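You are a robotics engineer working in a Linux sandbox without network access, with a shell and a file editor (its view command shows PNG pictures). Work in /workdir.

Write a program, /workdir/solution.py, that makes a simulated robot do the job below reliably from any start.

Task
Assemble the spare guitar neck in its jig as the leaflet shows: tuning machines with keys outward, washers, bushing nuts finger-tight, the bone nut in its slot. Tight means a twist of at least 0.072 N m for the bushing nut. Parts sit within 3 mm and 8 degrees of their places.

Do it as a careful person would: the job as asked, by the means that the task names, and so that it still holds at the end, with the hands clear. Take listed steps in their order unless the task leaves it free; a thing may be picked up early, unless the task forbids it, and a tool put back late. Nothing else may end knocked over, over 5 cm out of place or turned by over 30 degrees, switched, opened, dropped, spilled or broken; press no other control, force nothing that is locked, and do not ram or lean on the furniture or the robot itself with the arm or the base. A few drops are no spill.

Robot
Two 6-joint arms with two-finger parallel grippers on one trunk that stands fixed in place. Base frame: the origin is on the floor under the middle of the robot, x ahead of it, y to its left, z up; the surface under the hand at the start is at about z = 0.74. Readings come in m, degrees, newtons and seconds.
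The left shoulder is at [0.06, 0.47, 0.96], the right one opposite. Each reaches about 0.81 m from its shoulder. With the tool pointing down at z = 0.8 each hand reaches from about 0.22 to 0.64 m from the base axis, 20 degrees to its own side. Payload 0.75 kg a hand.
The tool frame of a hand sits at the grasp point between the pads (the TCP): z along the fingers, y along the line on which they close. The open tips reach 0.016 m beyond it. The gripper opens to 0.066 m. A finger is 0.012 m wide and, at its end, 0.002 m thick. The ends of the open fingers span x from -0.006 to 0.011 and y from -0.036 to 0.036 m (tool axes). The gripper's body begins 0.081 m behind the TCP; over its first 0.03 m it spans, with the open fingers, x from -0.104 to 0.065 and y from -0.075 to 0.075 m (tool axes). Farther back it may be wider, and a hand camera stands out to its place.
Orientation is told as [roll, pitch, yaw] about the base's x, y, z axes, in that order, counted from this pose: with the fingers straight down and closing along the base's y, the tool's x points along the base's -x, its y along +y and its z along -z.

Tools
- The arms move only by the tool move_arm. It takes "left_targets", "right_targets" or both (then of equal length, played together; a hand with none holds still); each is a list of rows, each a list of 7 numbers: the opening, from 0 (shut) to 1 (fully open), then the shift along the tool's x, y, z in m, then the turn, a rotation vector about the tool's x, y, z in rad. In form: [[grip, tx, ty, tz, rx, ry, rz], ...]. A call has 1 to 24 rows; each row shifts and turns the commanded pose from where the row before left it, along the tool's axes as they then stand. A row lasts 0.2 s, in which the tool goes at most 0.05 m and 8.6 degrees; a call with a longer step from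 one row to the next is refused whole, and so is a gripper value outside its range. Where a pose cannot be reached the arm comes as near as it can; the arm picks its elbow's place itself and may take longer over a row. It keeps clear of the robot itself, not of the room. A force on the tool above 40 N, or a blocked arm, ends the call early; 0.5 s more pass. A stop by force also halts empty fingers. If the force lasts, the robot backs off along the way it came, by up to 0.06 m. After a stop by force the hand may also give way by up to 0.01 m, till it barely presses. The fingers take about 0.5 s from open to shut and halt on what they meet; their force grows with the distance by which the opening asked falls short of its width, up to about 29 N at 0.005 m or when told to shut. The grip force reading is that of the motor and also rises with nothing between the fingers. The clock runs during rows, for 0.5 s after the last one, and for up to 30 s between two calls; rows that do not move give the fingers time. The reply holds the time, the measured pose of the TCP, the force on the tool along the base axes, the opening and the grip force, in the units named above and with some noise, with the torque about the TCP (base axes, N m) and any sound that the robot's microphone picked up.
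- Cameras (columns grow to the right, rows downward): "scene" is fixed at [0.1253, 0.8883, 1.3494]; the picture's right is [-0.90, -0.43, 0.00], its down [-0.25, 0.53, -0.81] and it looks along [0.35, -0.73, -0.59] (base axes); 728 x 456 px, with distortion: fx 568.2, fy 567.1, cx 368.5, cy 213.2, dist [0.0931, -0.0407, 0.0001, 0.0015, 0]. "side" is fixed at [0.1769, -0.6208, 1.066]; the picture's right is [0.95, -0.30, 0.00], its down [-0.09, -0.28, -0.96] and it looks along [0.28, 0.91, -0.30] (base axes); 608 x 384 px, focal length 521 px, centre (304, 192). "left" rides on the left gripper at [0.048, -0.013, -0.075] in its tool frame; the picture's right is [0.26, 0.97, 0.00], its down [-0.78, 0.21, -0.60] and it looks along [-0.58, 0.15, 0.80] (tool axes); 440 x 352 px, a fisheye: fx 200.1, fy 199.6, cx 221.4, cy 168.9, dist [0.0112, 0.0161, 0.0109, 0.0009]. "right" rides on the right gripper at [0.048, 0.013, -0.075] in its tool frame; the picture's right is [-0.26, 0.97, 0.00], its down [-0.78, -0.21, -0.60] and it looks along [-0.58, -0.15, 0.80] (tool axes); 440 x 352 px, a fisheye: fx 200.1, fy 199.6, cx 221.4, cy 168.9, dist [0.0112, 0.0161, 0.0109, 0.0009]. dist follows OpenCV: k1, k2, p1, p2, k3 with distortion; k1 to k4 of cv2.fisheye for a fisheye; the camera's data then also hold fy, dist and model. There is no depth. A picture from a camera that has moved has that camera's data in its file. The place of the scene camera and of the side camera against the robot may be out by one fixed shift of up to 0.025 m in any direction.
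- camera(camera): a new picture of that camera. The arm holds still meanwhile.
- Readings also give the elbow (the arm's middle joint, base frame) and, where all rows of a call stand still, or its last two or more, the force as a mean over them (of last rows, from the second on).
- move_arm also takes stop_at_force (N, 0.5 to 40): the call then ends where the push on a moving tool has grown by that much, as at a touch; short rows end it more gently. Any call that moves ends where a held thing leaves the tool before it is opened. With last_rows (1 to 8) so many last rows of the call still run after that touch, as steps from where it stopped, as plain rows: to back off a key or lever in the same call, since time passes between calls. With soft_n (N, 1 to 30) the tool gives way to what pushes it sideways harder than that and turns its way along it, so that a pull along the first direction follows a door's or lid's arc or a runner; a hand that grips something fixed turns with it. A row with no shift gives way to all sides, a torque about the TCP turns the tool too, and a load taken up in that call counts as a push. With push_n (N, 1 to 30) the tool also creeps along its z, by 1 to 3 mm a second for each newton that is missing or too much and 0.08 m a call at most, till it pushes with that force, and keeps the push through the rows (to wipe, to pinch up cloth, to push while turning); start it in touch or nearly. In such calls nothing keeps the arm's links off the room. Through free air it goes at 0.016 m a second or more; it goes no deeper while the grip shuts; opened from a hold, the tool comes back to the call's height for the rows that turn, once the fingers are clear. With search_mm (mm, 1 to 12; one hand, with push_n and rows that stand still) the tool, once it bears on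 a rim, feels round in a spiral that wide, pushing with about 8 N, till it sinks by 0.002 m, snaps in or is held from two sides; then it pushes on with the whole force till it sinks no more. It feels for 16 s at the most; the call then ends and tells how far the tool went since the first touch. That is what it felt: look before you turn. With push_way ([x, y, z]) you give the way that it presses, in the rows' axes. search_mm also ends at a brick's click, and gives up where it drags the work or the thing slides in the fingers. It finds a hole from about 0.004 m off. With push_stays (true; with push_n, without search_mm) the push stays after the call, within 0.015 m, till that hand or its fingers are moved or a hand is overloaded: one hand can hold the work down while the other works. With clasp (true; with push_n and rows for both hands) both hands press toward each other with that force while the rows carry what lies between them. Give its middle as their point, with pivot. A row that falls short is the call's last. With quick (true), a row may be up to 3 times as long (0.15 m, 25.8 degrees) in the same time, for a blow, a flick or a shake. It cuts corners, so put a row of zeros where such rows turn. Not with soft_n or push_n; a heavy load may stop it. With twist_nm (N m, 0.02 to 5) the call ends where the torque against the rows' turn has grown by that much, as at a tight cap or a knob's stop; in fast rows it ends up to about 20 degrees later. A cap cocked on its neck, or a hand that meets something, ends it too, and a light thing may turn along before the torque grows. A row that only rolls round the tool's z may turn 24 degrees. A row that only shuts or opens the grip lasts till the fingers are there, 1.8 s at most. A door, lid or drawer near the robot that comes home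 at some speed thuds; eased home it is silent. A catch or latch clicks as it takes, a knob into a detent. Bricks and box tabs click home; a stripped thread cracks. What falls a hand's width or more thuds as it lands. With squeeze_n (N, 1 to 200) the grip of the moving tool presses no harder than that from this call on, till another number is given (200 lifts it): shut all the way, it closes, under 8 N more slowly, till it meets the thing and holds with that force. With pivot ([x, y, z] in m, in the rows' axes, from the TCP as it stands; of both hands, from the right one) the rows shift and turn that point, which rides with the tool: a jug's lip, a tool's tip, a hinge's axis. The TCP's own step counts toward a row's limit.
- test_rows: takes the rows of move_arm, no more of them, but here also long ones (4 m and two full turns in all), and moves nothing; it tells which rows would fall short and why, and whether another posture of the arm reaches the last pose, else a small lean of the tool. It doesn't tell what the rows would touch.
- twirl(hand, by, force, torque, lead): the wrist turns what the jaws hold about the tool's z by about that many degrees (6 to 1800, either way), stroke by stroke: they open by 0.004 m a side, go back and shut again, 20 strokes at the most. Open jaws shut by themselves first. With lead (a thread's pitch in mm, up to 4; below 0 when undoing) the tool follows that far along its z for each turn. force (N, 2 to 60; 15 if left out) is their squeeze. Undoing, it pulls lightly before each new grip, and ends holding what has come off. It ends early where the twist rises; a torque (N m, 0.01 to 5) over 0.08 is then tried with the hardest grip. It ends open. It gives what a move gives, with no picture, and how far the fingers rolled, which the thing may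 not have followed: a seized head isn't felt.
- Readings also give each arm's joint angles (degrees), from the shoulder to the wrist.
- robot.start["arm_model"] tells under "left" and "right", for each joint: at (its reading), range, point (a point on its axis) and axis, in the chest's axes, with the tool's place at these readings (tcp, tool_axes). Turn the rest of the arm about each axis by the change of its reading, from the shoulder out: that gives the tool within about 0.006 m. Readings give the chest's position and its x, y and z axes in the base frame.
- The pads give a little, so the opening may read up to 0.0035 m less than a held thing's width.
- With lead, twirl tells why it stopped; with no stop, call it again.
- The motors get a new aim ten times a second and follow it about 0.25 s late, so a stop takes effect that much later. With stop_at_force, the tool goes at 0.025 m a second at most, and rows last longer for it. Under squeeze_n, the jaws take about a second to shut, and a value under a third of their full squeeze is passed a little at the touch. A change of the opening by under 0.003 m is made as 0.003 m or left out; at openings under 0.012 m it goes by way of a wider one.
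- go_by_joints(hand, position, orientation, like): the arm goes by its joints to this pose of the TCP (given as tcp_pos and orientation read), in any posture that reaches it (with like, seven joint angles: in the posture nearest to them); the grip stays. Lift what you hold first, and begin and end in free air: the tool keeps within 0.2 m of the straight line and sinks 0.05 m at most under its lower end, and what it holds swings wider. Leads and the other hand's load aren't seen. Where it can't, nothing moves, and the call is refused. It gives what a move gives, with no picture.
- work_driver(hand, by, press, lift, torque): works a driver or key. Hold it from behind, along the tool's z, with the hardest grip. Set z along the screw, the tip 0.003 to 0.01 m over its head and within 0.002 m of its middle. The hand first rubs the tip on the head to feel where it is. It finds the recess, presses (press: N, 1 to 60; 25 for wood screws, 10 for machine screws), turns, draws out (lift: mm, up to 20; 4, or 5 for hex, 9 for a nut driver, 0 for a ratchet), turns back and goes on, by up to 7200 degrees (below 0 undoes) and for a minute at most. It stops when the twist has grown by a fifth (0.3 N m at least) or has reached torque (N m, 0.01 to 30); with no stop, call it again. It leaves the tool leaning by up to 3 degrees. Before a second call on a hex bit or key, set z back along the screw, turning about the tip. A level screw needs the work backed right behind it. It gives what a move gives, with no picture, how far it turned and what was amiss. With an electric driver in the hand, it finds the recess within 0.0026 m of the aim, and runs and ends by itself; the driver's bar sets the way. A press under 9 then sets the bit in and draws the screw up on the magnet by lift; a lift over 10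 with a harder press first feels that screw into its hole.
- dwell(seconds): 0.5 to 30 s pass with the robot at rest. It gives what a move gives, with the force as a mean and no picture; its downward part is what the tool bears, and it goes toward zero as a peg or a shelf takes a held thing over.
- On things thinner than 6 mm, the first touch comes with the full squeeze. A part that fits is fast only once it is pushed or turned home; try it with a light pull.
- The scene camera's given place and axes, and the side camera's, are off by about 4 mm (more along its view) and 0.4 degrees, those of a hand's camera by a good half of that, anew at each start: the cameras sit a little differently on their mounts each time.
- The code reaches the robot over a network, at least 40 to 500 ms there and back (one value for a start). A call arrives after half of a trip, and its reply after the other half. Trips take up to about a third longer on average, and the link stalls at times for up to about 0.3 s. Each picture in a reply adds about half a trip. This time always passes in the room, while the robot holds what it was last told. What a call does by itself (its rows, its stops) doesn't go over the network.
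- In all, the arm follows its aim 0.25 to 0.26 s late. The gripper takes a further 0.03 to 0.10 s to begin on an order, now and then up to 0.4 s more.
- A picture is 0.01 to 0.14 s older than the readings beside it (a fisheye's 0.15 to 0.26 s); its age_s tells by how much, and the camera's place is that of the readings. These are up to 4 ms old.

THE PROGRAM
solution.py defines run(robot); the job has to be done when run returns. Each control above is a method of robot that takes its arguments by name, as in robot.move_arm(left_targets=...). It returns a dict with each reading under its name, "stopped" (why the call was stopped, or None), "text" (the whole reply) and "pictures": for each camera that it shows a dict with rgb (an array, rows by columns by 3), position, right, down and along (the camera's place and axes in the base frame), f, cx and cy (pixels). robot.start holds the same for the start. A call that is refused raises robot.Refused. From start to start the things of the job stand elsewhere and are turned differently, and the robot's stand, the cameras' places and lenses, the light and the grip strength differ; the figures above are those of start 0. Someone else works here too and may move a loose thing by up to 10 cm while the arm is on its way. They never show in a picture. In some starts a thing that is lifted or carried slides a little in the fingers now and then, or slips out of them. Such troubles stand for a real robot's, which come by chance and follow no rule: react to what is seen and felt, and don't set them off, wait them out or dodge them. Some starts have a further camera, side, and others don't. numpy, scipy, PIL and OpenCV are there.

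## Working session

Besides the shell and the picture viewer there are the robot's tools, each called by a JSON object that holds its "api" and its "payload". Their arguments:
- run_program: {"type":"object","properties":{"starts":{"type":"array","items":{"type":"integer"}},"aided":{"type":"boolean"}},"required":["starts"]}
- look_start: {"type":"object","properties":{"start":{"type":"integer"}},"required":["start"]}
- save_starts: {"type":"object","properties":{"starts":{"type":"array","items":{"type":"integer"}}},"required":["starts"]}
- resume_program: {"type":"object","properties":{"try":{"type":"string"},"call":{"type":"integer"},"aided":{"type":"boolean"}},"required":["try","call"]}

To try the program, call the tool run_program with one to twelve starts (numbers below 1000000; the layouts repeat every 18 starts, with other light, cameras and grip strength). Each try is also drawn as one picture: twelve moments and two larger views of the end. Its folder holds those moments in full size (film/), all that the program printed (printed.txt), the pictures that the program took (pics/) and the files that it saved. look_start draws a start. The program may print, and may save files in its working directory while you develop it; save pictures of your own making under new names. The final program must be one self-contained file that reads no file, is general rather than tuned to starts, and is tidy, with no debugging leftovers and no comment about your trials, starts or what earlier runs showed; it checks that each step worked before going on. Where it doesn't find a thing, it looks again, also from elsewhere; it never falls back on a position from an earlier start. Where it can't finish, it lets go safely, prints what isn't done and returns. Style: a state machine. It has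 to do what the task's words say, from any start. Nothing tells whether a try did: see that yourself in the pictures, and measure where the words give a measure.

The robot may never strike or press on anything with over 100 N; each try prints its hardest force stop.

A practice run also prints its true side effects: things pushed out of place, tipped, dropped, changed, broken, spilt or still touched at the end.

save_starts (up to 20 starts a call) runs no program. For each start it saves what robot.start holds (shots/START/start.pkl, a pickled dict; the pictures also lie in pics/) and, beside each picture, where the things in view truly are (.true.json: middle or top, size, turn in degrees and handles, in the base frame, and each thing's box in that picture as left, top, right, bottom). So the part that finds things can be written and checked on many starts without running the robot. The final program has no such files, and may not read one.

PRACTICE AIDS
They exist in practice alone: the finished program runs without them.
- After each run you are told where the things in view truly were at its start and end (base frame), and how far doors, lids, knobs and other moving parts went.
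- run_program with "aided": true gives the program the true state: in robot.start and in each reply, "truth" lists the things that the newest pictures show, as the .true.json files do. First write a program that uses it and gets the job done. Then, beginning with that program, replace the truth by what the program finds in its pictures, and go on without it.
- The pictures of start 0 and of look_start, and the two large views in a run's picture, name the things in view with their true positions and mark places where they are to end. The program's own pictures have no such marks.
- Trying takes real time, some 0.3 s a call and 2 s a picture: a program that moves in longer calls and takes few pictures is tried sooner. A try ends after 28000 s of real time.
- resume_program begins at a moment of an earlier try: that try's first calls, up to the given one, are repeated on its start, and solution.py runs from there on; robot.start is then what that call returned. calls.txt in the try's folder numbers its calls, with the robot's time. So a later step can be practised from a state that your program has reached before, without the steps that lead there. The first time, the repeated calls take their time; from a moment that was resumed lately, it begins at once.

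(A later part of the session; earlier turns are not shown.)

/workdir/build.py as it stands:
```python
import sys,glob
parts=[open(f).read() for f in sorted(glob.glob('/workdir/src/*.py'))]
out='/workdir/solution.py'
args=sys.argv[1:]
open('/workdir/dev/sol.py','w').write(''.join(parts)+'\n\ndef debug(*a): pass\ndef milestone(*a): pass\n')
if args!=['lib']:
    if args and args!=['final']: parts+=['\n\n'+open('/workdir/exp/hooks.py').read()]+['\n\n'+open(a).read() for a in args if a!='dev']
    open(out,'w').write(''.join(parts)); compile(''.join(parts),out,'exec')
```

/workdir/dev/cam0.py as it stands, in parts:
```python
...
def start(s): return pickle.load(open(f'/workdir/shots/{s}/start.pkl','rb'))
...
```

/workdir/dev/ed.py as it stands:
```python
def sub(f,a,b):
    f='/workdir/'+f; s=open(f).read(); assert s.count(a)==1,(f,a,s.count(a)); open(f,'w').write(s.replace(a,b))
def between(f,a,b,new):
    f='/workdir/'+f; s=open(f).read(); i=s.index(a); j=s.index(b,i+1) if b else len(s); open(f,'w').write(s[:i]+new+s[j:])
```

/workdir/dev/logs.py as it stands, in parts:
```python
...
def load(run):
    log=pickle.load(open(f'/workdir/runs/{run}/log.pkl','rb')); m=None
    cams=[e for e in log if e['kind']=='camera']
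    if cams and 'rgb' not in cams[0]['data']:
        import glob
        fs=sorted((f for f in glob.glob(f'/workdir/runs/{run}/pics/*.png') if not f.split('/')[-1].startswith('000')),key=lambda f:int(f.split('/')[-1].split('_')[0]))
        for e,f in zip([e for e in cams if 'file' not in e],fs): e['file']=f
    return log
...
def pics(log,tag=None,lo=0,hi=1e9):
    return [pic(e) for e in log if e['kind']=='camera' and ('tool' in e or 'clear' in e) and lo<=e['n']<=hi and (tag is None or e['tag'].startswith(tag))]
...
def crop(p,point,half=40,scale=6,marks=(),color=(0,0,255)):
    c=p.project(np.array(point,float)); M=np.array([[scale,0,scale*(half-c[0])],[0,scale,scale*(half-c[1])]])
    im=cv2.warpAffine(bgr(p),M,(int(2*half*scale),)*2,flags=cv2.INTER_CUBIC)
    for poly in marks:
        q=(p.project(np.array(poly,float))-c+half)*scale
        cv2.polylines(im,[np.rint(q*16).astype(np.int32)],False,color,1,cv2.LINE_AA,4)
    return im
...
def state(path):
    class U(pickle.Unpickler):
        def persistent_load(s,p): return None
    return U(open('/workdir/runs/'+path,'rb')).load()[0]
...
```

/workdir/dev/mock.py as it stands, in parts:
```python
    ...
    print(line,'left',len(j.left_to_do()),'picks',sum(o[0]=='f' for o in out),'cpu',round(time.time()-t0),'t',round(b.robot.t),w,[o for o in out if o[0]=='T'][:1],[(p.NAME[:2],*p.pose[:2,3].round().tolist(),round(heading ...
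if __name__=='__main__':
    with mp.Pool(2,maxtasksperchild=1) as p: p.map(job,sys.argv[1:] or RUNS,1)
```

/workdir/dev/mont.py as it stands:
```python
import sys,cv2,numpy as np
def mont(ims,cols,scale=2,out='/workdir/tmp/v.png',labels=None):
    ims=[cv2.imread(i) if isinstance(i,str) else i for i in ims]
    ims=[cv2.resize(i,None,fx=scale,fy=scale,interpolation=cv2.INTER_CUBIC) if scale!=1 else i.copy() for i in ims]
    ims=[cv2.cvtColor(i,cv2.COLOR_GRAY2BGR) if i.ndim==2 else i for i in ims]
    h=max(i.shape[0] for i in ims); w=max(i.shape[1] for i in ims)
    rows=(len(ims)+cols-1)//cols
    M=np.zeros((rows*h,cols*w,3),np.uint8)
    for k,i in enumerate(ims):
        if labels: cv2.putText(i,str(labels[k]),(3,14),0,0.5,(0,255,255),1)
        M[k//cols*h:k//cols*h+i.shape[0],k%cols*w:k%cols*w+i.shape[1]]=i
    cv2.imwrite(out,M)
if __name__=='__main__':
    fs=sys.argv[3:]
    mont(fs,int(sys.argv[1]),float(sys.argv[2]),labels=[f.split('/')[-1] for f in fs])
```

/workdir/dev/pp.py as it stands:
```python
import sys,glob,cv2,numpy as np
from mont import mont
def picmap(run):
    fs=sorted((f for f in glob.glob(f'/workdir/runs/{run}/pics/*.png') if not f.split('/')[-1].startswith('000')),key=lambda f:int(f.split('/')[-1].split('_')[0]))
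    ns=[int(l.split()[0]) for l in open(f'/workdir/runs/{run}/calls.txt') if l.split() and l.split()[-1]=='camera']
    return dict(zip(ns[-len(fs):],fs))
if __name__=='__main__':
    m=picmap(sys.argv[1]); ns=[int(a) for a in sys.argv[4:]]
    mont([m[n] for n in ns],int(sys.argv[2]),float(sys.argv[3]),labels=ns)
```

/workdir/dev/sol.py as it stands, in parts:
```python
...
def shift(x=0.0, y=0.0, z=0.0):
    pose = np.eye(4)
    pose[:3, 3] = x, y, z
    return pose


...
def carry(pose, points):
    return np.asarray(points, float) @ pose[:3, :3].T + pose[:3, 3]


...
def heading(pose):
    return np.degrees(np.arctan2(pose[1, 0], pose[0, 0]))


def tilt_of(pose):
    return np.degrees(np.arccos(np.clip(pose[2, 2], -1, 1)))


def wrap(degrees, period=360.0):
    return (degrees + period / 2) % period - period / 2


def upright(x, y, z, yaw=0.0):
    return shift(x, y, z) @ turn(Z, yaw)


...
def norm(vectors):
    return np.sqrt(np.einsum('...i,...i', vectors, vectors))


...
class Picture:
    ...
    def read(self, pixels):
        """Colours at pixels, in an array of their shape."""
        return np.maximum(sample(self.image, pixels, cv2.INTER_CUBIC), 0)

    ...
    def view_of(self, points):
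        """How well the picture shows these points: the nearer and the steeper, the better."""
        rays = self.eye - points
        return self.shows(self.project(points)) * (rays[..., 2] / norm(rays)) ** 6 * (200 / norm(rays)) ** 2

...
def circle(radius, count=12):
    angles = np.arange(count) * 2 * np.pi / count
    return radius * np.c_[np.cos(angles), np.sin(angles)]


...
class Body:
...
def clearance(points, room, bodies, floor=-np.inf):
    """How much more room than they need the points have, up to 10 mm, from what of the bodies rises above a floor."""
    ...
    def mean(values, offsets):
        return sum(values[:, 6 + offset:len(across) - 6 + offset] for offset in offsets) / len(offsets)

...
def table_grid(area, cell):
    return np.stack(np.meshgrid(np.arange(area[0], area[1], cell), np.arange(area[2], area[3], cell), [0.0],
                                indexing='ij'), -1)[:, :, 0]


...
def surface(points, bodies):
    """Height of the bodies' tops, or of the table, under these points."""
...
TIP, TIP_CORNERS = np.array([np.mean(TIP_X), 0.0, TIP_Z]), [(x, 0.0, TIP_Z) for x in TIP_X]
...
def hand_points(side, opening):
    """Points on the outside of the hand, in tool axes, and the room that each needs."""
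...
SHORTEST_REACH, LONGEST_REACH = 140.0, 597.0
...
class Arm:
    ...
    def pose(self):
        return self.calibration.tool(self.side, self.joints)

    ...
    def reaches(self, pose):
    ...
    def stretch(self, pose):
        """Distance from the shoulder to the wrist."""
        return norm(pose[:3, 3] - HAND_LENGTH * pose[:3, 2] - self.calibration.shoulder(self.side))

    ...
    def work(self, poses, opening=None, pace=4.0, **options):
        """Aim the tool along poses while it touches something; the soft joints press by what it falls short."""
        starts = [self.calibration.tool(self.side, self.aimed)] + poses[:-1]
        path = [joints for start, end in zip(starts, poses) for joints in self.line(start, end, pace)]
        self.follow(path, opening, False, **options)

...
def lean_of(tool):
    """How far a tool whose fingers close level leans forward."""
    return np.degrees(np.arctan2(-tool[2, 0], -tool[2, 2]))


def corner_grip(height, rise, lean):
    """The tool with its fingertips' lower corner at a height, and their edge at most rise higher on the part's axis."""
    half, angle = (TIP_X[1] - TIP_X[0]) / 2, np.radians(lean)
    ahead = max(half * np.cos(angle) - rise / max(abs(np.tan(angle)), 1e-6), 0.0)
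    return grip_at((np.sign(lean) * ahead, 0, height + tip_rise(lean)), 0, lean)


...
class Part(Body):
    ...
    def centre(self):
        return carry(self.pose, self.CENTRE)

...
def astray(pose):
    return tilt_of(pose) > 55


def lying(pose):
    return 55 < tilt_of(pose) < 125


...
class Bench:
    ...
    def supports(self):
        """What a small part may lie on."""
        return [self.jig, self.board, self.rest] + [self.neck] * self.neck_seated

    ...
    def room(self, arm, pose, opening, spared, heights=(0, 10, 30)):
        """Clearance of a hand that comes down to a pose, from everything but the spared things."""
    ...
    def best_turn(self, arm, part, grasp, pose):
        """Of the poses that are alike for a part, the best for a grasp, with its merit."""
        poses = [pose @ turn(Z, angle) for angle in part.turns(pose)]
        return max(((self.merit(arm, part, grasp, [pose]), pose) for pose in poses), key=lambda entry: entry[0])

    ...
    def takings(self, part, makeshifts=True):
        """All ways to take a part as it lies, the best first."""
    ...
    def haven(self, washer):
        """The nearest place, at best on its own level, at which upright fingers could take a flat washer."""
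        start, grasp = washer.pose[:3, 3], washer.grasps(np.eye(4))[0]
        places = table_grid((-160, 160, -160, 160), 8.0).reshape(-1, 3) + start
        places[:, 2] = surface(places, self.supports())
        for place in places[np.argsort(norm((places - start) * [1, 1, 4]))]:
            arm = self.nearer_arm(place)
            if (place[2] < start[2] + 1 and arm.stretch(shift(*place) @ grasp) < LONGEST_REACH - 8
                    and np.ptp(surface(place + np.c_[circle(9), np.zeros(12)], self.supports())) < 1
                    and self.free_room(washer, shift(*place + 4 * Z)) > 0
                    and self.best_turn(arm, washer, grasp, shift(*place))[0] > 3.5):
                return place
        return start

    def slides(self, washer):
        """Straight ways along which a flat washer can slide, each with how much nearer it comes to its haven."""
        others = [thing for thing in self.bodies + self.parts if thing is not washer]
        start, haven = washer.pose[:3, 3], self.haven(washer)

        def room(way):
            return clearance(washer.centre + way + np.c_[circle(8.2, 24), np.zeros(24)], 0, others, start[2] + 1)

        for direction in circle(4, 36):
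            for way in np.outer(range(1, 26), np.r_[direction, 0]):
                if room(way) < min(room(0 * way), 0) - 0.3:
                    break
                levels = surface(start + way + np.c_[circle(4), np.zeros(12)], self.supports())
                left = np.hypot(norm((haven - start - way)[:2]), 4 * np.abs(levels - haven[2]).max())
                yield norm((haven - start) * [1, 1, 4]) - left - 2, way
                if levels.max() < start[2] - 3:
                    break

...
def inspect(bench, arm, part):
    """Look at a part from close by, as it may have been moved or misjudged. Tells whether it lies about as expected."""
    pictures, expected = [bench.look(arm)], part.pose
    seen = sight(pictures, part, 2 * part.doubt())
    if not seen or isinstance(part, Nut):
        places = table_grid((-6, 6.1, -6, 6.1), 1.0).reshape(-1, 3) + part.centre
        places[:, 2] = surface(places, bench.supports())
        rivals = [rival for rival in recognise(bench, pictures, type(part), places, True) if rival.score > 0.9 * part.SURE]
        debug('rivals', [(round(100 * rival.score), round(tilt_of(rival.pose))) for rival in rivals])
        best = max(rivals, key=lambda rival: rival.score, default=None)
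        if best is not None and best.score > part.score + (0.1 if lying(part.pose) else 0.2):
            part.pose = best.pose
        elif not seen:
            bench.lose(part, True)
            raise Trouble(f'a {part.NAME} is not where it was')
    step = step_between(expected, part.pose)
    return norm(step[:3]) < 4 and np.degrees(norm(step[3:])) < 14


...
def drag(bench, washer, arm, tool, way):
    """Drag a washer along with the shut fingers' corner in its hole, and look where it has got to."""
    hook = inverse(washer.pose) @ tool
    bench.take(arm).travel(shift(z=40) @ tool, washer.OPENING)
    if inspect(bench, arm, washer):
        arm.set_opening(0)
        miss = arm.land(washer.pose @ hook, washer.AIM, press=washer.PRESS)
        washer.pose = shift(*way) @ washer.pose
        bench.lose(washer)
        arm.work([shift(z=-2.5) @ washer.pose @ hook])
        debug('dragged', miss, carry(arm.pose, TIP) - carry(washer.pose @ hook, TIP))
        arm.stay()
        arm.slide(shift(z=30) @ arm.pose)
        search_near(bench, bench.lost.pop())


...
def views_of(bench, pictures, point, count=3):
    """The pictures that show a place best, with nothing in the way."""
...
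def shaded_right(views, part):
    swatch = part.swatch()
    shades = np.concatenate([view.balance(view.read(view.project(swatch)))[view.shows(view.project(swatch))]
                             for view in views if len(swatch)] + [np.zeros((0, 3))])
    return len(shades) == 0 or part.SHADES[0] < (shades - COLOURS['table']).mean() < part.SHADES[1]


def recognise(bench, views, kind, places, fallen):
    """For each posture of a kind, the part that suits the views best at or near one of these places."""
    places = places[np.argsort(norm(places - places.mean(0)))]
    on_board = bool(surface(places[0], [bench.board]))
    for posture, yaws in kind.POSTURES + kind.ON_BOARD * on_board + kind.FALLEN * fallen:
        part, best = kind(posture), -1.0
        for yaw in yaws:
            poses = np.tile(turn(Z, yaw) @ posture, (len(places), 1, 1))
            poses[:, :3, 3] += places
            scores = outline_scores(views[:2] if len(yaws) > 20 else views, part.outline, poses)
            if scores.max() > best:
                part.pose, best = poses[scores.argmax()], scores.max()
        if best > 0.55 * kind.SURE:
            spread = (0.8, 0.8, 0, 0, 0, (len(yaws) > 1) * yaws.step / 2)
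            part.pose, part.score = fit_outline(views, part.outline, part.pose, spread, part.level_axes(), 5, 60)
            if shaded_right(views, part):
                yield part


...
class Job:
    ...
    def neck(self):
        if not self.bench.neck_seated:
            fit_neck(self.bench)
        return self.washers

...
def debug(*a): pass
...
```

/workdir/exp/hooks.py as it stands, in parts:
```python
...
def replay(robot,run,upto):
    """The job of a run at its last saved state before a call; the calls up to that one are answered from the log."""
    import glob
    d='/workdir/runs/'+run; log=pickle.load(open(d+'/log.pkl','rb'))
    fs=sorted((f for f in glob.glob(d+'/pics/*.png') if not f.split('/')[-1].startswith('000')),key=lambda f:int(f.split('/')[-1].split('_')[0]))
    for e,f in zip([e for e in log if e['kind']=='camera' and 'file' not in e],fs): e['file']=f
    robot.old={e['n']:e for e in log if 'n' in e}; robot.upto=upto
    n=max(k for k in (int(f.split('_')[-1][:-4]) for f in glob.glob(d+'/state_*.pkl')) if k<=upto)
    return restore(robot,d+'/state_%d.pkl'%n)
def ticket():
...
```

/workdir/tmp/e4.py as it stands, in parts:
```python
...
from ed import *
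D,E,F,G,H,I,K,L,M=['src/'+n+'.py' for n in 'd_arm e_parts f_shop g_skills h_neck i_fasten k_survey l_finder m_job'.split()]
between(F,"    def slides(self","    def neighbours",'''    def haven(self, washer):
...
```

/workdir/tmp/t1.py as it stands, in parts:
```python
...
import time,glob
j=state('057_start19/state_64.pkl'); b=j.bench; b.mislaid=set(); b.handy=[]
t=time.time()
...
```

```bash
cd /workdir; cat tmp/mock.out | cut -c1-250; for r in 37 55 73 91; do echo "== $r"; grep -v -E "^[0-9]+ (jig|orient|fingers|table|body|bodies|rivals|put down)" runs/058_start$r/debug.txt | awk '$1>62' | cut -c1-130 | grep -v "in hand" | head -60; done
```

```text
start23 found [6, 1, 6, 5] inverted 0 left 0 picks 26 cpu 19 t 1256 {} [] 
start11 found [6, 1, 6, 6] inverted 2 left 0 picks 28 cpu 20 t 1358 {} [] 
start76 found [6, 1, 6, 6] inverted 0 left 0 picks 24 cpu 21 t 1227 {} [] 
start56 found [6, 1, 6, 6] inverted 0 left 0 picks 27 cpu 27 t 1316 {('machines', 'left', 5): 7} [] 
start3 found [6, 1, 6, 6] inverted 0 left 0 picks 22 cpu 19 t 1144 {} [] 
start7 found [6, 1, 6, 5] inverted 0 left 0 picks 24 cpu 24 t 1252 {} [] 
start96 found [6, 1, 6, 6] inverted 0 left 0 picks 22 cpu 24 t 1145 {('machines', 'left', 4): 5} [] 
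start116 found [6, 1, 6, 6] inverted 0 left 0 picks 27 cpu 136 t 1335 {} [] 
start154 found [6, 1, 6, 6] inverted 0 left 0 picks 25 cpu 69 t 1281 {} [] 
start174 found [6, 1, 6, 6] inverted 1 left 0 picks 27 cpu 27 t 1305 {} [] 
start193 found [6, 1, 6, 6] inverted 2 left 0 picks 30 cpu 39 t 1413 {} [] 
start212 found [6, 1, 6, 6] inverted 1 left 0 picks 27 cpu 27 t 1315 {('nuts', 'left', 4): 5} [] 
start231 found [6, 1, 6, 6] inverted 0 left 0 picks 25 cpu 24 t 1281 {} [] 
start269 found [6, 1, 6, 6] inverted 0 left 0 picks 23 cpu 39 t 1165 {} [] 
== 37
64 found tuning machine [-59.5 519.5  -0. ] 0 110
64 found tuning machine [-174.9  392.5   -0. ] 0 108
64 found tuning machine [-124.   367.8   -0. ] 0 107
64 found tuning machine [-95.9 440.6   0. ] 0 106
64 found tuning machine [-157.7  519.5   -0. ] 0 104
64 found tuning machine [-161.7  290.8    0. ] 0 94
64 found washer [-140.1  -46.6    7.7] 0 192
64 found washer [-100.1   -1.1    7.7] 0 186
64 found washer [-145.3   13.9    7.7] 0 181
64 found washer [-135.8  112.4    7.7] 0 170
64 found bushing nut [-145.5  225.6   -0. ] 0 148
64 found bushing nut [-50.3 274.5  -0. ] 0 147
64 found bushing nut [-91.8 190.3  -0. ] 0 130
64 found bushing nut [ 62.  121.5   0. ] 0 128
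64 found washer [-109.6  153.6    7.7] 0 126
64 found bushing nut [-59.  307.3   0. ] 0 125
64 found bone nut [-134.7  -78.1   15.3] 0 120
64 found washer [-140.9   69.6    7.7] 0 116
64 found bushing nut [64.  22.8  0. ] 0 101
67 sight washer [-0.1 -0.1 -0.  -0.  -0.   0. ] 1.21
69 sight washer [ 0.3  0.2 -0.   0.  -0.   0. ] 1.1
73 landed [ 0.  -0.1  0.4]
75 picked [1.4 0.1 0.3] 14.7
84 found washer [20.2 93.8 12. ] 0 132
84 fetch drag [20.2 93.8 12. ] left 28 [-25.7  30.6   0. ]
86 sight washer [ 0.   0.7  0.   0.  -0.  -0. ] 0.97
94 dragged [-0.3 -0.7 -0.3] [ 0.3 -2.6 -0.3]
100 found washer [ 13.2 101.3  12. ] 0 166
100 fetch drag [ 13.2 101.3  12. ] left 28 [-14.   24.2   0. ]
102 sight washer [-0.2  0.8 -0.  -0.   0.  -0. ] 1.06
122 dragged [-0.4 -0.3 -0.4] [ 0.6 -3.4  0.1]
128 found washer [  5.  113.4  12. ] 0 174
130 sight washer [ 0.5 -0.6  0.   0.   0.  -0. ] 1.53
132 sight washer [ 0.1  0.1 -0.   0.  -0.  -0. ] 1.45
142 landed [-0.6 -0.6 -0.9]
144 picked [-1.  -0.5  1.1] 0.0
145 TROUBLE Trouble('the fingers have missed a washer')
154 found washer [  5.2 113.4  12. ] 0 151
156 sight washer [-0. -0. -0.  0.  0.  0.] 1.29
158 sight washer [ 0.   0.2  0.  -0.  -0.  -0. ] 1.16
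168 landed [ 0.  -0.1  0.6]
170 picked [0.6 1.  0.8] 14.7
181 found washer [-71.6  22.2  -0. ] 0 92
181 fetch drag [-71.6  22.2  -0. ] left 28 [-8.2 22.6  0. ]
184 sight washer [-1.3  1.  -0.   0.  -0.  -0. ] 1.63
198 dragged [-0.2 -0.6  0.4] [ 0.9 -2.4  0.5]
204 found washer [-79.4  42.6   0. ] 0 99
206 sight washer [-0.5 -0.4 -0.   0.  -0.   0. ] 1.98
208 sight washer [-0.4  0.1  0.  -0.   0.   0. ] 1.77
218 landed [-0.5 -0.8  0.1]
220 picked [1.1 2.3 1.4] 0.0
221 TROUBLE Trouble('the fingers have missed a washer')
230 found washer [-77.1  29.4   0. ] 0 94
233 sight washer [-0.6 -0.5 -0.  -0.  -0.   0. ] 0.96
235 sight washer [-0.1  0.   0.   0.  -0.  -0. ] 0.94
245 landed [ 0.5 -0.3  0.1]
247 picked [-0.1  0.2  1.1] 14.2
249 TROUBLE Stopped('stopped in row 3 (right hand): the held thing left the tool; the commanded pose is now the measured one')
257 found washer [-104.6    7.9    7.7] 0 150
== 55
64 found tuning machine [-59.9 519.2   0. ] 0 102
64 found tuning machine [-157.9  519.5   -0. ] 0 91
64 found tuning machine [-96.  440.2  -0. ] 0 86
64 found tuning machine [-124.1  367.5   -0. ] 0 85
64 found tuning machine [-174.3  392.7    0. ] 0 84
64 found tuning machine [-162.1  291.1    0. ] 0 79
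64 found washer [-145.4   13.8    7.7] 0 205
64 found washer [-140.1  -46.5    7.7] 0 198
64 found washer [-135.8  112.3    7.7] 0 183
64 found washer [-100.1   -1.2    7.7] 0 180
64 found washer [-141.1   69.4    7.7] 0 154
64 found washer [-109.9  153.6    7.7] 0 145
64 found bushing nut [-50.4 274.7  -0. ] 0 134
64 found bushing nut [-145.6  226.    -0. ] 0 129
64 found bushing nut [-91.9 190.7  12. ] 180 123
64 found bushing nut [ 62.3 121.5  -0. ] 0 123
64 found bone nut [-134.8  -78.    15.3] 0 116
64 found bushing nut [-59.  307.7  12. ] 180 109
64 found bushing nut [64.5 22.6 12. ] 180 103
64 fetch aside bushing nut [64.5 22.6 12. ] 180 left 40 [-66.  92.] 40
67 sight bushing nut [-0.8  0.1 -0.  -0.   0.   5.1] 1.01
69 sight bushing nut [-0.6  0.1 -0.   0.   0.   6.7] 0.79
81 landed [0.1 5.2 5.2]
81 TROUBLE Trouble('the fingers do not get down round a bushing nut')
86 fetch aside bushing nut [63.1 22.7 12. ] 180 right 40 [-66.  92.] 40
90 sight bushing nut [ 3.2  0.8 -0.   0.  -0.  -1.2] 1.01
93 sight washer [-0.   0.3 -0.  -0.  -0.   0. ] 1.37
95 sight washer [-0.4  0.2 -0.  -0.   0.  -0. ] 1.18
105 landed [-0.6 -0.7  0.3]
107 picked [0.7 0.4 0.7] 14.6
116 found washer [-62.2  33.2   0. ] 0 128
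116 fetch drag [-62.2  33.2   0. ] left 28 [-18.4  15.4   0. ]
118 sight washer [-1.2  0.7 -0.   0.   0.  -0. ] 1.5
132 dragged [ 0.7 -0.3  0.4] [ 2.8 -0.4  0.4]
138 found washer [-77.9  47.    0. ] 0 107
141 sight washer [ 0.8  0.4 -0.  -0.  -0.   0. ] 1.69
143 sight washer [ 0.2  0.1 -0.   0.   0.   0. ] 1.36
159 landed [-0.4 -0.8  0.1]
161 picked [-0.1 -1.2 -0. ] 13.8
174 sight washer [ 0.1 -0.5 -0.   0.   0.   0. ] 1.8
176 sight washer [-0.2  0.2 -0.  -0.   0.  -0. ] 1.9
186 landed [-0.8 -0.6 -0. ]
188 picked [0.4 1.  0. ] 14.6
198 found washer [ 22.4 -74.5  12. ] 0 168
198 fetch drag [ 22.4 -74.5  12. ] right 28 [-10.3 -12.3   0. ]
200 sight washer [-0.5 -0.9 -0.   0.  -0.   0. ] 1.68
214 dragged [ 0.6  0.1 -0.6] [-0.5  0.2 -3.2]
232 found bushing nut [66.4 23.2 -0. ] 0 120
234 sight washer [-0.4 -0.3 -0.   0.  -0.  -0. ] 0.98
236 sight washer [-0.1 -0.1 -0.  -0.  -0.   0. ] 1.03
246 landed [ 0.6 -0.3 -0. ]
248 picked [0.3 0.3 0.3] 14.6
== 73
68 found tuning machine [-123.8  367.3   -0. ] 0 108
68 found tuning machine [-174.2  392.1   -0. ] 0 106
68 found tuning machine [-59.4 519.4   0. ] 0 104
68 found tuning machine [-95.9 440.3   0. ] 0 94
68 found tuning machine [-157.1  519.3   -0. ] 0 92
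68 found tuning machine [-161.6  290.8   -0. ] 0 83
68 found washer [-135.8  112.2    7.7] 0 205
68 found washer [-140.2  -46.     7.7] 0 200
68 found washer [-145.4   14.1    7.7] 0 200
68 found washer [-99.9  -1.    7.7] 0 181
68 found washer [-109.7  153.4    7.7] 0 170
68 found bushing nut [-50.3 274.5  -0. ] 0 152
68 found bushing nut [ 62.3 121.6   0. ] 0 148
68 found washer [-140.9   69.7    7.7] 0 145
68 found bushing nut [-91.7 190.5  -0. ] 0 143
68 found bushing nut [-59.  307.7   0. ] 0 132
68 found bushing nut [-145.3  225.7   -0. ] 0 130
68 found bone nut [-134.6  -77.6   15.3] 0 117
68 found bushing nut [64.3 22.8 -0. ] 0 107
71 sight washer [ 0.1  0.4 -0.   0.   0.   0. ] 1.52
73 sight washer [-0.1  0.2  0.   0.   0.   0. ] 1.71
83 landed [-0.1  0.1 -0. ]
85 picked [-0.9 -0.3  0.1] 14.5
96 found washer [-60.1  20.7  -0. ] 0 149
96 fetch drag [-60.1  20.7  -0. ] left 28 [-14.  -24.2   0. ]
99 sight washer [-0.1  0.2  0.   0.   0.  -0. ] 0.92
119 dragged [ 0.3  0.2 -0.4] [ 3.4  2.6 -0.2]
126 found washer [-70.8   1.7  -0. ] 0 166
129 sight washer [ 1.4  0.5 -0.  -0.   0.   0. ] 0.7
131 sight washer [-0.1 -0.4  0.  -0.   0.  -0. ] 0.62
135 landed [-0.5  0.5  0.5]
137 picked [0.5 0.4 0.2] 14.5
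152 sight washer [ 0.1 -0.1  0.  -0.   0.  -0. ] 1.62
154 sight washer [ 0.1  0.2 -0.  -0.  -0.  -0. ] 1.73
164 landed [-0.5 -0.7  0.1]
166 picked [0.9 0.3 0.3] 14.5
175 found washer [-19.2  75.2  12. ] 0 218
175 fetch drag [-19.2  75.2  12. ] left 28 [-8.2 22.6  0. ]
177 sight washer [-0.5  0.5 -0.  -0.  -0.   0. ] 1.8
191 dragged [-0.5 -0.6 -0. ] [-0.4 -4.2 -0.1]
212 sight washer [-0.4 -0.3 -0.   0.   0.  -0. ] 0.83
214 sight washer [-0.3 -0.2 -0.   0.  -0.   0. ] 1.16
218 landed [-0.2 -0.6  0.5]
220 picked [-0.4 -0.2  0.3] 14.5
232 sight washer [ 0.7 -0.4 -0.   0.   0.   0. ] 0.99
234 sight washer [-0.   0.2  0.  -0.   0.  -0. ] 0.86
250 landed [ 0.1  0.4 -0.4]
252 picked [ 0.3 -0.3 -0.3] 14.5
262 found washer [62.  74.8 -0. ] 0 138
262 fetch drag [62.  74.8 -0. ] left 28 [-6.1  5.1  0. ]
264 sight washer [-0.1  0.3  0.   0.  -0.   0. ] 1.59
284 dragged [ 0.4 -1.   0.7] [ 0.9 -0.1 -0.7]
290 found washer [64.1 77.   0. ] 0 104
290 fetch drag [64.1 77.   0. ] left 28 [-8.  0.  0.]
292 sight washer [ 0.3  0.3 -0.  -0.   0.  -0. ] 1.64
312 dragged [-0.8 -0.7 -0.6] [ 1.7 -0.6  0.2]
318 found washer [58.9 77.  -0. ] 0 132
318 fetch drag [58.9 77.  -0. ] left 36 [-5.1  6.1  0. ]
320 sight washer [ 0.9  1.  -0.   0.   0.   0. ] 1.05
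340 dragged [-0.8 -0.7 -1. ] [-0.1 -2.5 -0.7]
== 91
64 found tuning machine [-174.6  392.1    0. ] 0 107
64 found tuning machine [-59.2 519.2  -0. ] 0 105
64 found tuning machine [-157.2  519.4    0. ] 0 102
64 found tuning machine [-123.5  367.    -0. ] 0 101
64 found tuning machine [-95.8 440.2   0. ] 0 100
64 found tuning machine [-161.5  290.2   -0. ] 0 84
64 found washer [-135.7  112.2    7.7] 0 195
64 found washer [-140.1  -46.2    7.7] 0 189
64 found washer [-145.3   13.9    7.7] 0 188
64 found washer [-140.9   69.6    7.7] 0 184
64 found washer [-100.1   -1.1    7.7] 0 178
64 found washer [-109.7  153.5    7.7] 0 154
64 found bushing nut [-50.1 274.4   0. ] 0 147
64 found bushing nut [ 62.4 121.4  -0. ] 0 140
64 found bushing nut [-91.6 190.6   0. ] 0 137
64 found bushing nut [-145.3  225.7   -0. ] 0 136
64 found bushing nut [-59.  307.5  -0. ] 0 124
64 found bone nut [-134.3  -77.8   15.3] 0 117
64 found bushing nut [64.4 22.4  0. ] 0 110
67 sight washer [-0.1  0.5 -0.   0.   0.  -0. ] 1.58
69 sight washer [ 0.2  0.5 -0.  -0.  -0.  -0. ] 1.61
79 landed [-0.6 -0.2  0.1]
81 picked [-0.3  0.6  0.2] 14.6
90 found washer [-69.2  27.2  -0. ] 0 159
90 fetch drag [-69.2  27.2  -0. ] left 28 [-8.2 22.6  0. ]
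92 sight washer [ 0.   0.9 -0.  -0.   0.   0. ] 0.8
112 dragged [ 0.  -0.4  0.3] [-0.1 -2.2  0.4]
118 found washer [-76.3  47.3   0. ] 0 154
121 sight washer [ 0.5  0.3 -0.  -0.  -0.   0. ] 0.91
123 sight washer [ 0.1 -0.  -0.  -0.   0.   0. ] 0.68
139 landed [ 0.2 -0.2 -0.3]
141 picked [-0.8 -1.7  1.2] 0.0
142 TROUBLE Trouble('the fingers have missed a washer')
152 found washer [-76.5  47.6  -0. ] 0 141
154 sight washer [ 0.4  0.2 -0.   0.  -0.  -0. ] 1.55
156 sight washer [-0.3  0.5 -0.  -0.  -0.   0. ] 1.69
166 landed [-0.5 -0.5  0.9]
168 picked [-0.5  0.6  1.1] 14.4
177 found washer [-1.2 85.6 12. ] 0 203
177 fetch drag [-1.2 85.6 12. ] left 28 [-24.2  14.    0. ]
179 sight washer [-0.2  0.6 -0.  -0.   0.  -0. ] 1.76
199 dragged [-0.1  0.3 -0.2] [ 1.5 -0.7 -0.2]
205 found washer [-13.5  93.7  12. ] 0 208
207 sight washer [ 0.5 -0.6 -0.  -0.   0.   0. ] 1.85
209 sight washer [ 0.3  0.3 -0.   0.   0.   0. ] 1.4
213 landed [-0.3 -0.3 -0.4]
215 picked [ 0.7 -1.1  0.2] 14.4
229 sight washer [ 0.1 -0.4  0.   0.   0.  -0. ] 1.02
231 sight washer [-0.7  0.3 -0.  -0.  -0.   0. ] 0.71
247 landed [-0.3 -0.5 -0.4]
249 picked [-0.3  0.1 -0.3] 14.4
260 found washer [-64.7  10.6  -0. ] 0 134
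260 fetch drag [-64.7  10.6  -0. ] left 28 [ -8.  -13.9   0. ]
263 sight washer [-0.2  0.3 -0.   0.   0.   0. ] 0.87
271 dragged [-0.4 -0.4  0.1] [ 6.5  4.6 -0.2]
278 found washer [-66.4   4.9  -0. ] 0 154
281 sight washer [ 1.7  0.3 -0.   0.  -0.   0. ] 0.67
283 sight washer [-1.   0.1  0.   0.  -0.   0. ] 0.59
293 landed [ 0.4 -0.1 -0.4]
295 picked [-1.6 -0.3 -0.2] 14.4
```

```bash
cd /workdir && cat > tmp/t3.py <<'EOF'
from logs import *
import re,glob
for run in sorted(glob.glob('runs/058*'))+sorted(glob.glob('runs/057*')):
    log=load(run[5:]); E={e['n']:e for e in log if 'n' in e}
    L=open(run+'/debug.txt').read().split('\n'); out=[]
    for i,l in enumerate(L):
        if ' picked ' in l and 'washer' in L[i-2]:
            n=int(l.split()[0]); w=float(l.split()[-1])
            if 'pose' not in E[n-2]: continue
            t=[carry(E[k]['pose'],TIP) for k in (n-2,n-1,n)]
            side=E[n]['side']; j=E[n]['joints']; P=E[n]['pose']
            if abs(lean_of(P))>3: continue
            out.append('%s el%2d z%4.1f %+.1f %+.1f xy%.1f %s'%(side[0],np.degrees(j[2]),t[0][2],t[1][2]-t[0][2],t[2][2]-t[1][2],norm((t[2]-t[0])[:2]),'MISS' if w<12 else ''))
    print(run[5:],' | '.join(out))
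EOF
dev/py tmp/t3.py; cat > tmp/t4.py <<'EOF'
from logs import *
ims=[]
for run in ('058_start55','058_start37','058_start73'):
    log=load(run); P=pics(log,None,20,70)
    for pt in ([64.4,22.6,6],[-59,307.5,6],[-91.8,190.5,6],[-50.2,274.5,6]):
        Q=sorted(P,key=lambda p:-p.view_of(np.array([pt]))[0])[:2]
        ims+=[crop(q,pt,12,6) for q in Q]
cv2.imwrite('tmp/v.png',np.vstack([np.hstack(ims[i:i+8]) for i in (0,8,16)]))
EOF
dev/py tmp/t4.py
```

```text
058_start37 l el68 z 8.1 +0.0 -0.1 xy1.4  | l el34 z11.1 +1.5 +0.5 xy0.8 MISS | l el79 z 8.3 +0.3 -0.0 xy1.1  | l el37 z 0.1 +0.6 +0.7 xy2.2 MISS | r el48 z 7.8 +0.5 +0.5 xy0.5 
058_start55 l el79 z 8.0 +0.8 -0.4 xy1.0  | l el40 z 0.1 +0.0 -0.1 xy0.9  | l el53 z-0.0 -0.0 +0.1 xy0.9  | r el48 z 7.7 +0.3 +0.0 xy0.2 
058_start73 l el79 z 7.7 -0.1 +0.2 xy0.8  | r el37 z 0.5 -0.3 +0.1 xy0.5  | l el68 z 7.8 +0.2 +0.1 xy1.2  | r el49 z 8.2 +0.1 -0.3 xy0.7  | r el76 z-0.4 +0.0 +0.1 xy0.1 
058_start91 l el79 z 7.8 +0.1 +0.0 xy0.2  | l el40 z-0.3 +0.1 +1.4 xy1.5 MISS | l el69 z 8.6 +0.0 +0.2 xy0.2  | l el34 z11.6 +0.0 +0.5 xy1.0  | l el54 z-0.4 +0.2 -0.1 xy0.5  | r el32 z-0.4 +1.4 -1.3 xy1.3 
057_start18 l el86 z 7.7 -0.1 +0.2 xy0.9  | r el65 z 8.0 +0.9 +1.4 xy2.4 MISS | r el66 z 8.2 +0.4 +1.4 xy1.8 MISS | l el78 z 7.7 +0.1 +0.1 xy1.0  | r el65 z 7.9 +0.0 -0.0 xy1.3 
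057_start19 r el75 z 7.5 +0.1 -0.0 xy1.0  | l el68 z 8.1 +0.2 -0.0 xy0.5  | r el48 z 8.2 -0.1 +0.1 xy1.1  | r el56 z 8.5 -0.0 +0.1 xy0.9  | l el79 z 8.1 +0.1 -0.0 xy0.7  | l el84 z 8.7 +0.0 +0.1 xy0.3 
057_start22 l el86 z 7.3 +0.3 +0.2 xy0.8  | r el51 z 7.8 +0.3 +0.1 xy0.6  | r el60 z 7.8 +0.1 +0.2 xy0.8 
057_start23 r el81 z 7.7 +0.1 +0.1 xy0.1  | r el77 z 7.4 +0.1 +0.2 xy0.2  | r el98 z 7.6 +0.1 +0.1 xy0.4  | r el64 z 7.3 +0.1 +0.1 xy1.1  | r el106 z 7.6 +0.1 +0.0 xy0.9  | r el115 z 7.5 +0.0 +0.0 xy0.5 
057_start24 
057_start25 r el48 z 8.0 -0.1 +0.4 xy1.2  | l el88 z 8.3 +0.1 +0.1 xy0.8  | l el81 z 8.1 +0.4 +0.1 xy0.2  | r el61 z 7.6 +0.1 +0.2 xy0.7 
057_start26 r el70 z 8.5 +0.0 -0.0 xy1.4  | r el81 z 8.1 +0.1 +0.1 xy0.8  | r el90 z 7.8 +0.0 +0.1 xy0.3  | r el104 z 7.9 +0.1 -0.0 xy0.1  | r el99 z 7.7 +0.3 +0.2 xy0.7  | r el77 z14.4 -0.1 +0.4 xy0.9 
057_start27 l el83 z 7.3 +0.5 -0.0 xy0.5  | l el81 z 7.6 +0.1 +0.1 xy0.3  | r el45 z 8.1 +0.1 -0.0 xy0.0 
057_start29 r el31 z 8.3 +0.2 +0.9 xy0.3  | r el66 z 8.0 +0.1 -0.1 xy1.7  | l el75 z 8.0 +0.1 +0.1 xy0.5  | r el62 z 8.3 +0.5 -0.7 xy1.3  | l el88 z 7.7 -0.1 +0.1 xy0.4 
057_start30 l el84 z 7.0 +0.2 +0.1 xy0.8  | r el75 z 7.5 +0.1 +0.0 xy1.5  | l el80 z 7.3 +0.8 -0.4 xy1.5  | l el66 z 7.4 +0.7 +0.0 xy0.3 
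057_start31 r el81 z 8.3 -0.0 +0.1 xy0.4  | r el86 z13.7 +0.0 +0.1 xy0.3  | r el107 z 8.0 +0.0 +0.0 xy0.6  | r el94 z13.4 +0.0 +0.1 xy0.6  | r el65 z13.7 -0.0 +0.1 xy0.4 
057_start32 r el60 z 8.5 +0.0 +0.1 xy0.4  | l el85 z 8.1 -0.0 +0.1 xy0.6  | r el73 z 8.1 +0.0 +0.1 xy0.1  | l el80 z 8.0 +0.1 +0.2 xy0.5  | l el65 z 7.8 -0.1 +0.4 xy1.0 
```

View /workdir/tmp/v.png

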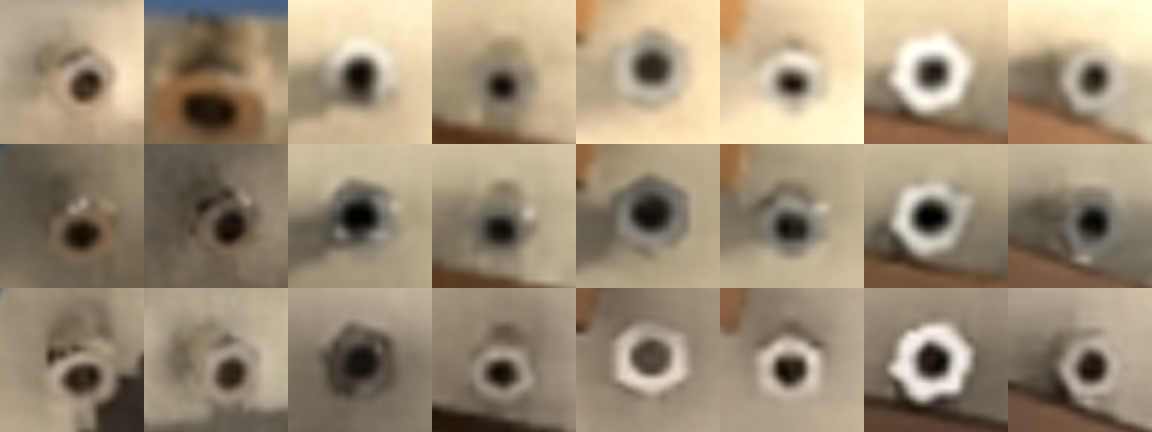

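```bash
cd /workdir && cat > tmp/t5.py <<'EOF'
from logs import *
import glob,multiprocessing as mp
cv2.setNumThreads(1)
def job(run):
    run=run[5:]; log=load(run)
    L=open('runs/'+run+'/debug.txt').read().split('\n')
    first=[l for l in L if ' found ' in l]; n0=int(first[0].split()[0])
    P=pics(log,None,20,n0)
    ref=state('057_start18/state_64.pkl').bench
    fs=glob.glob('runs/'+run+'/state_%d.pkl'%n0)
    b=state(run+'/state_%d.pkl'%n0).bench if fs else state('057_start19/state_64.pkl').bench
    out=[]; ims=[]
    for l in first:
        if int(l.split()[0])==n0 and 'bushing' in l:
            xyz=np.array(l[l.index('[')+1:l.index(']')].split(),float); 
            places=table_grid((-2,2.1,-2,2.1),1.0).reshape(-1,3)+xyz; places[:,2]=surface(places,b.supports())
            views=views_of(b,P,places.mean(0)+8*Z)
            s={round(tilt_of(r.pose)):r.score for r in recognise(b,views,Nut,places,False)}
            if s.get(180,0)>s.get(0,0)-0.1:
                out.append((xyz[:2].round().tolist(),round(s.get(0,0),2),round(s.get(180,0),2)))
                im=np.vstack([crop(q,places.mean(0)+6*Z,11,5) for q in (views*2)[:2]]); cv2.putText(im,'%s %d'%(run[9:],100*(s.get(180,0)-s.get(0,0))),(2,12),0,.45,(0,0,255)); ims.append(im)
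    print(run,int(run[9:])%18,out,flush=True); return ims
if __name__=='__main__':
    with mp.Pool(2) as p: R=sum(p.map(job,sorted(glob.glob('runs/057*'))+sorted(glob.glob('runs/058*'))+sorted(glob.glob('runs/056*'))),[])
    R+=[R[0]*0]*(-len(R)%12)
    cv2.imwrite('tmp/v.png',np.vstack([np.hstack(R[i:i+12]) for i in range(0,len(R),12)]))
EOF
dev/py tmp/t5.py
```

```text
057_start18 0 [([67.0, 167.0], 1.11, 1.16)]
057_start24 6 [([40.0, -149.0], 1.22, 1.14), ([-57.0, 292.0], 1.25, 1.2), ([88.0, 249.0], 0.95, 0.87)]
057_start19 1 [([-59.0, 308.0], 1.2, 1.18), ([-92.0, 191.0], 1.11, 1.14), ([64.0, 22.0], 0.95, 0.95)]
057_start25 7 [([-54.0, 298.0], 0.89, 0.88)]
057_start26 8 [([-68.0, 70.0], 1.36, 1.3)]
057_start22 4 [([-75.0, 416.0], 1.27, 1.27)]
057_start27 9 [([-63.0, 49.0], 1.07, 1.12)]
057_start23 5 []
057_start29 11 [([-107.0, 201.0], 0.83, 1.17), ([-190.0, 198.0], 0.88, 1.04), ([-47.0, -204.0], 0.97, 0.99)]
058_start37 1 [([-92.0, 190.0], 1.3, 1.21), ([62.0, 122.0], 1.28, 1.2), ([-59.0, 307.0], 1.23, 1.18), ([64.0, 23.0], 1.0, 0.97)]
058_start55 1 [([-92.0, 191.0], 1.22, 1.23), ([-59.0, 308.0], 1.09, 1.1), ([64.0, 23.0], 0.92, 0.93)]
057_start30 12 [([78.0, 111.0], 1.16, 1.12)]
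058_start73 1 [([-145.0, 226.0], 1.26, 1.18)]
057_start31 13 [([-102.0, 263.0], 1.43, 1.34), ([-72.0, 170.0], 1.0, 1.19), ([68.0, 283.0], 0.88, 1.06)]
058_start91 1 [([64.0, 22.0], 0.98, 0.97)]
056_start0 0 [([67.0, 167.0], 1.13, 1.12)]
056_start13 13 [([68.0, 283.0], 0.97, 1.17), ([-72.0, 170.0], 0.85, 1.06)]
056_start1 1 [([-92.0, 191.0], 1.27, 1.23), ([64.0, 23.0], 0.99, 0.97)]
056_start15 15 [([-69.0, 29.0], 1.21, 1.12), ([-69.0, 89.0], 1.13, 1.05), ([52.0, 296.0], 0.99, 0.91)]
056_start10 10 [([-89.0, -168.0], 1.36, 1.29), ([-126.0, 308.0], 1.19, 1.26)]
056_start2 2 [([62.0, 372.0], 1.28, 1.21)]
056_start12 12 [([78.0, 111.0], 1.07, 1.09)]
056_start3 3 [([-88.0, 306.0], 1.25, 1.21), ([-169.0, 324.0], 1.19, 1.21), ([-60.0, -81.0], 1.17, 1.15)]
056_start4 4 [([-75.0, 416.0], 1.23, 1.29)]
056_start6 6 [([40.0, -149.0], 1.27, 1.21), ([-57.0, 292.0], 1.15, 1.13), ([89.0, 248.0], 0.93, 0.9)]
056_start7 7 [([-54.0, 298.0], 1.01, 0.99)]
056_start9 9 [([-63.0, 48.0], 1.09, 1.01)]multiprocessing.pool.RemoteTraceback: 
"""
Traceback (most recent call last):
  File "/workdir/tmp/t5.py", line 18, in job
    s={round(tilt_of(r.pose)):r.score for r in recognise(b,views,Nut,places,False)}
                                               ~~~~~~~~~^^^^^^^^^^^^^^^^^^^^^^^^^^
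  File "/workdir/dev/sol.py", line 2675, in recognise
    scores = outline_scores(views[:2] if len(yaws) > 20 else views, part.outline, poses)
  File "/workdir/dev/sol.py", line 1220, in outline_scores
    sums, weights, due = np.sum([outline.evidence(picture, poses) for picture in pictures], 0)
    ^^^^^^^^^^^^^^^^^^
TypeError: cannot unpack non-iterable numpy.float64 object
"""

The above exception was the direct cause of the following exception:

Traceback (most recent call last):
  File "/workdir/tmp/t5.py", line 24, in <module>
    with mp.Pool(2) as p: R=sum(p.map(job,sorted(glob.glob('runs/057*'))+sorted(glob.glob('runs/058*'))+sorted(glob.glob('runs/056*'))),[])
                                ~~~~~^^^^^^^^^^^^^^^^^^^^^^^^^^^^^^^^^^^^^^^^^^^^^^^^^^^^^^^^^^^^^^^^^^^^^^^^^^^^^^^^^^^^^^^^^^^^^^^^^^
TypeError: cannot unpack non-iterable numpy.float64 object
```

View /workdir/tmp/v.png

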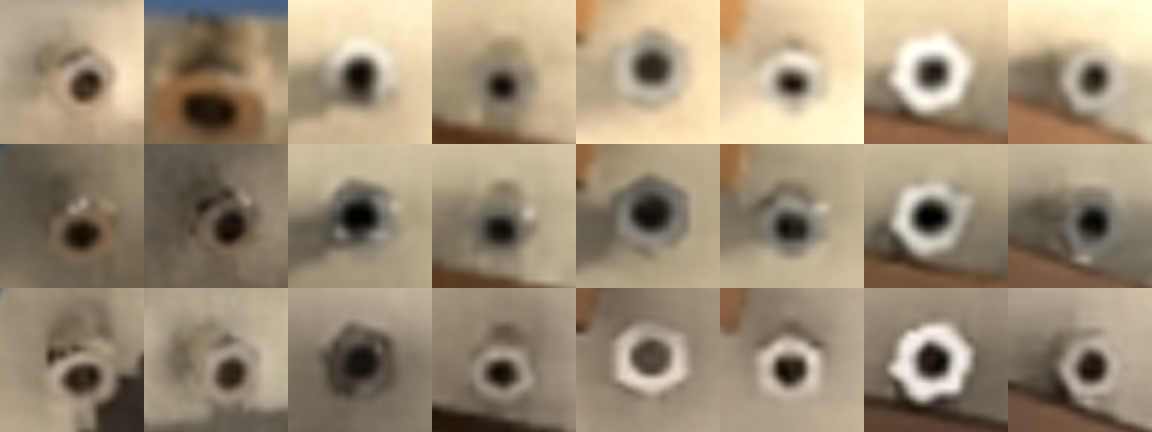

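```bash
cd /workdir && cat > tmp/e5.py <<'EOF'
import sys; sys.path.insert(0,'/workdir/dev')
from ed import *
D,E,F,G,H,I,K,L,M=['src/'+n+'.py' for n in 'd_arm e_parts f_shop g_skills h_neck i_fasten k_survey l_finder m_job'.split()]
sub(L,"            if shaded_right(views, part):\n","            part.score -= 0.11 * (tilt_of(posture) > 160)\n            if shaded_right(views, part):\n")
sub(L,'''at or near one of these places."""''','''at or near one of these places.

    A part that stands on its head looks much like an upright one and is rarer, so it scores less.
    """''')
sub(G,"(0.1 if lying(part.pose) else 0.2)","(0.1 if astray(part.pose) else 0.2)")
sub(F,"< LONGEST_REACH - 8\n","< LONGEST_REACH - 14\n")
sub(F,"""        start, haven = washer.pose[:3, 3], self.haven(washer)
""","""        start, haven = washer.pose[:3, 3], self.haven(washer)
        around = np.c_[circle(14 if haven[2] < start[2] - 3 else 4), np.zeros(12)]
""")
sub(F,"surface(start + way + np.c_[circle(4), np.zeros(12)], self.supports())","surface(start + way + around, self.supports())")
sub(G,"""        arm.work([shift(z=-2.5) @ washer.pose @ hook])
""","""        aim = shift(*3 * way / norm(way) - 3 * Z) @ washer.pose @ hook
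        arm.work([aim])
        arm.work([shift(*(carry(aim, TIP) - carry(arm.pose, TIP))[:2]) @ aim])
""")
EOF
python3 tmp/e5.py && python3 build.py lib && cat > tmp/t2.py <<'EOF'
from logs import *
j=state('057_start19/state_64.pkl'); b=j.bench; b.mislaid=set(); b.handy=[]
p=[p for p in b.parts if norm(p.centre[:2]-[64.4,22.5])<3][0]
print(b.neck.pose[:3,3],heading(b.neck.pose))
for yaw in range(0,60,15):
    p.pose=upright(64.4,22.5,0,yaw)
    print(yaw,[(round(m,1),a.side,round(lean_of(p.pose@g)),round(wrap(heading(b.best_turn(a,p,g,p.pose)[1]@g)-180)),round(b.room(a,b.best_turn(a,p,g,p.pose)[1]@g,18,[p]),1)) for m,a,g in b.takings(p)[:4]])
# who limits
for a,yaw,lean,h in ((b.left,-20,40,7.2),(b.left,-30,36,7.2),(b.left,-30,32,7.2),(b.left,-30,36,8.5),(b.right,30,36,8.5),(b.right,30,32,8.5),(b.right,40,32,8.5),(b.right,40,28,8.5),(b.left,-40,32,8.5)):
    T=upright(64.4,22.5,0,yaw)@corner_grip(h,0,lean)
    for op in (18,15):
        pts,need=hand_points(a.side,op); r=[]
        for body in (b.jig,b.neck,b.rest):
            r.append(min(clearance(carry(T,pts)+k*Z,0,[body],h+.5) for k in (0,5,10,15,20,30)))
        print(a.side,yaw,lean,h,op,a.reaches(T),round(a.stretch(T)),np.round(r,1),end=' | ')
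    print()
EOF
dev/py tmp/t2.py; dev/py dev/pp.py 058_start55 3 1.2 67 69 90
```

```text
[115.89  -0.29  22.  ] -0.044122388321139794
0 [(np.float64(1.6), 'left', 40, -20, np.float64(-0.3)), (np.float64(1.6), 'right', 40, 20, np.float64(-0.3)), (np.float64(1.2), 'right', 36, 30, np.float64(-1.1))]
15 [(np.float64(1.6), 'left', 40, -20, np.float64(-0.3)), (np.float64(1.6), 'right', 40, 20, np.float64(-0.3)), (np.float64(1.2), 'right', 36, 30, np.float64(-1.1))]
30 [(np.float64(1.6), 'left', 40, -20, np.float64(-0.3)), (np.float64(1.6), 'right', 40, 20, np.float64(-0.3)), (np.float64(1.2), 'right', 36, 30, np.float64(-1.1))]
45 [(np.float64(1.6), 'left', 40, -20, np.float64(-0.3)), (np.float64(1.6), 'right', 40, 20, np.float64(-0.3)), (np.float64(1.2), 'right', 36, 30, np.float64(-1.1))]
left -20 40 7.2 18 True 585 [ 1.8  2.8 10. ] | left -20 40 7.2 15 True 585 [ 1.8  3.3 10. ] | 
left -30 36 7.2 18 False 588 [ 0.7  1.2 10. ] | left -30 36 7.2 15 False 588 [ 1.4  2.  10. ] | 
left -30 32 7.2 18 False 600 [ 1.6  0.6 10. ] | left -30 32 7.2 15 False 600 [ 2.4  1.3 10. ] | 
left -30 36 8.5 18 True 588 [ 1.1  1.2 10. ] | left -30 36 8.5 15 True 588 [ 1.4  2.  10. ] | 
right 30 36 8.5 18 True 587 [ 1.1  1.  10. ] | right 30 36 8.5 15 True 587 [ 1.4  1.8 10. ] | 
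right 30 32 8.5 18 False 598 [ 2.1  0.1 10. ] | right 30 32 8.5 15 False 598 [ 2.4  0.7 10. ] | 
right 40 32 8.5 18 False 596 [ 2.1 -2.  10. ] | right 40 32 8.5 15 False 596 [ 2.1 -1.  10. ] | 
right 40 28 8.5 18 False 609 [ 3.1 -3.1 10. ] | right 40 28 8.5 15 False 609 [ 3.1 -2.1 10. ] | 
left -40 32 8.5 18 False 597 [ 2.1 -1.5 10. ] | left -40 32 8.5 15 False 597 [ 2.1 -0.6 10. ] | 
```

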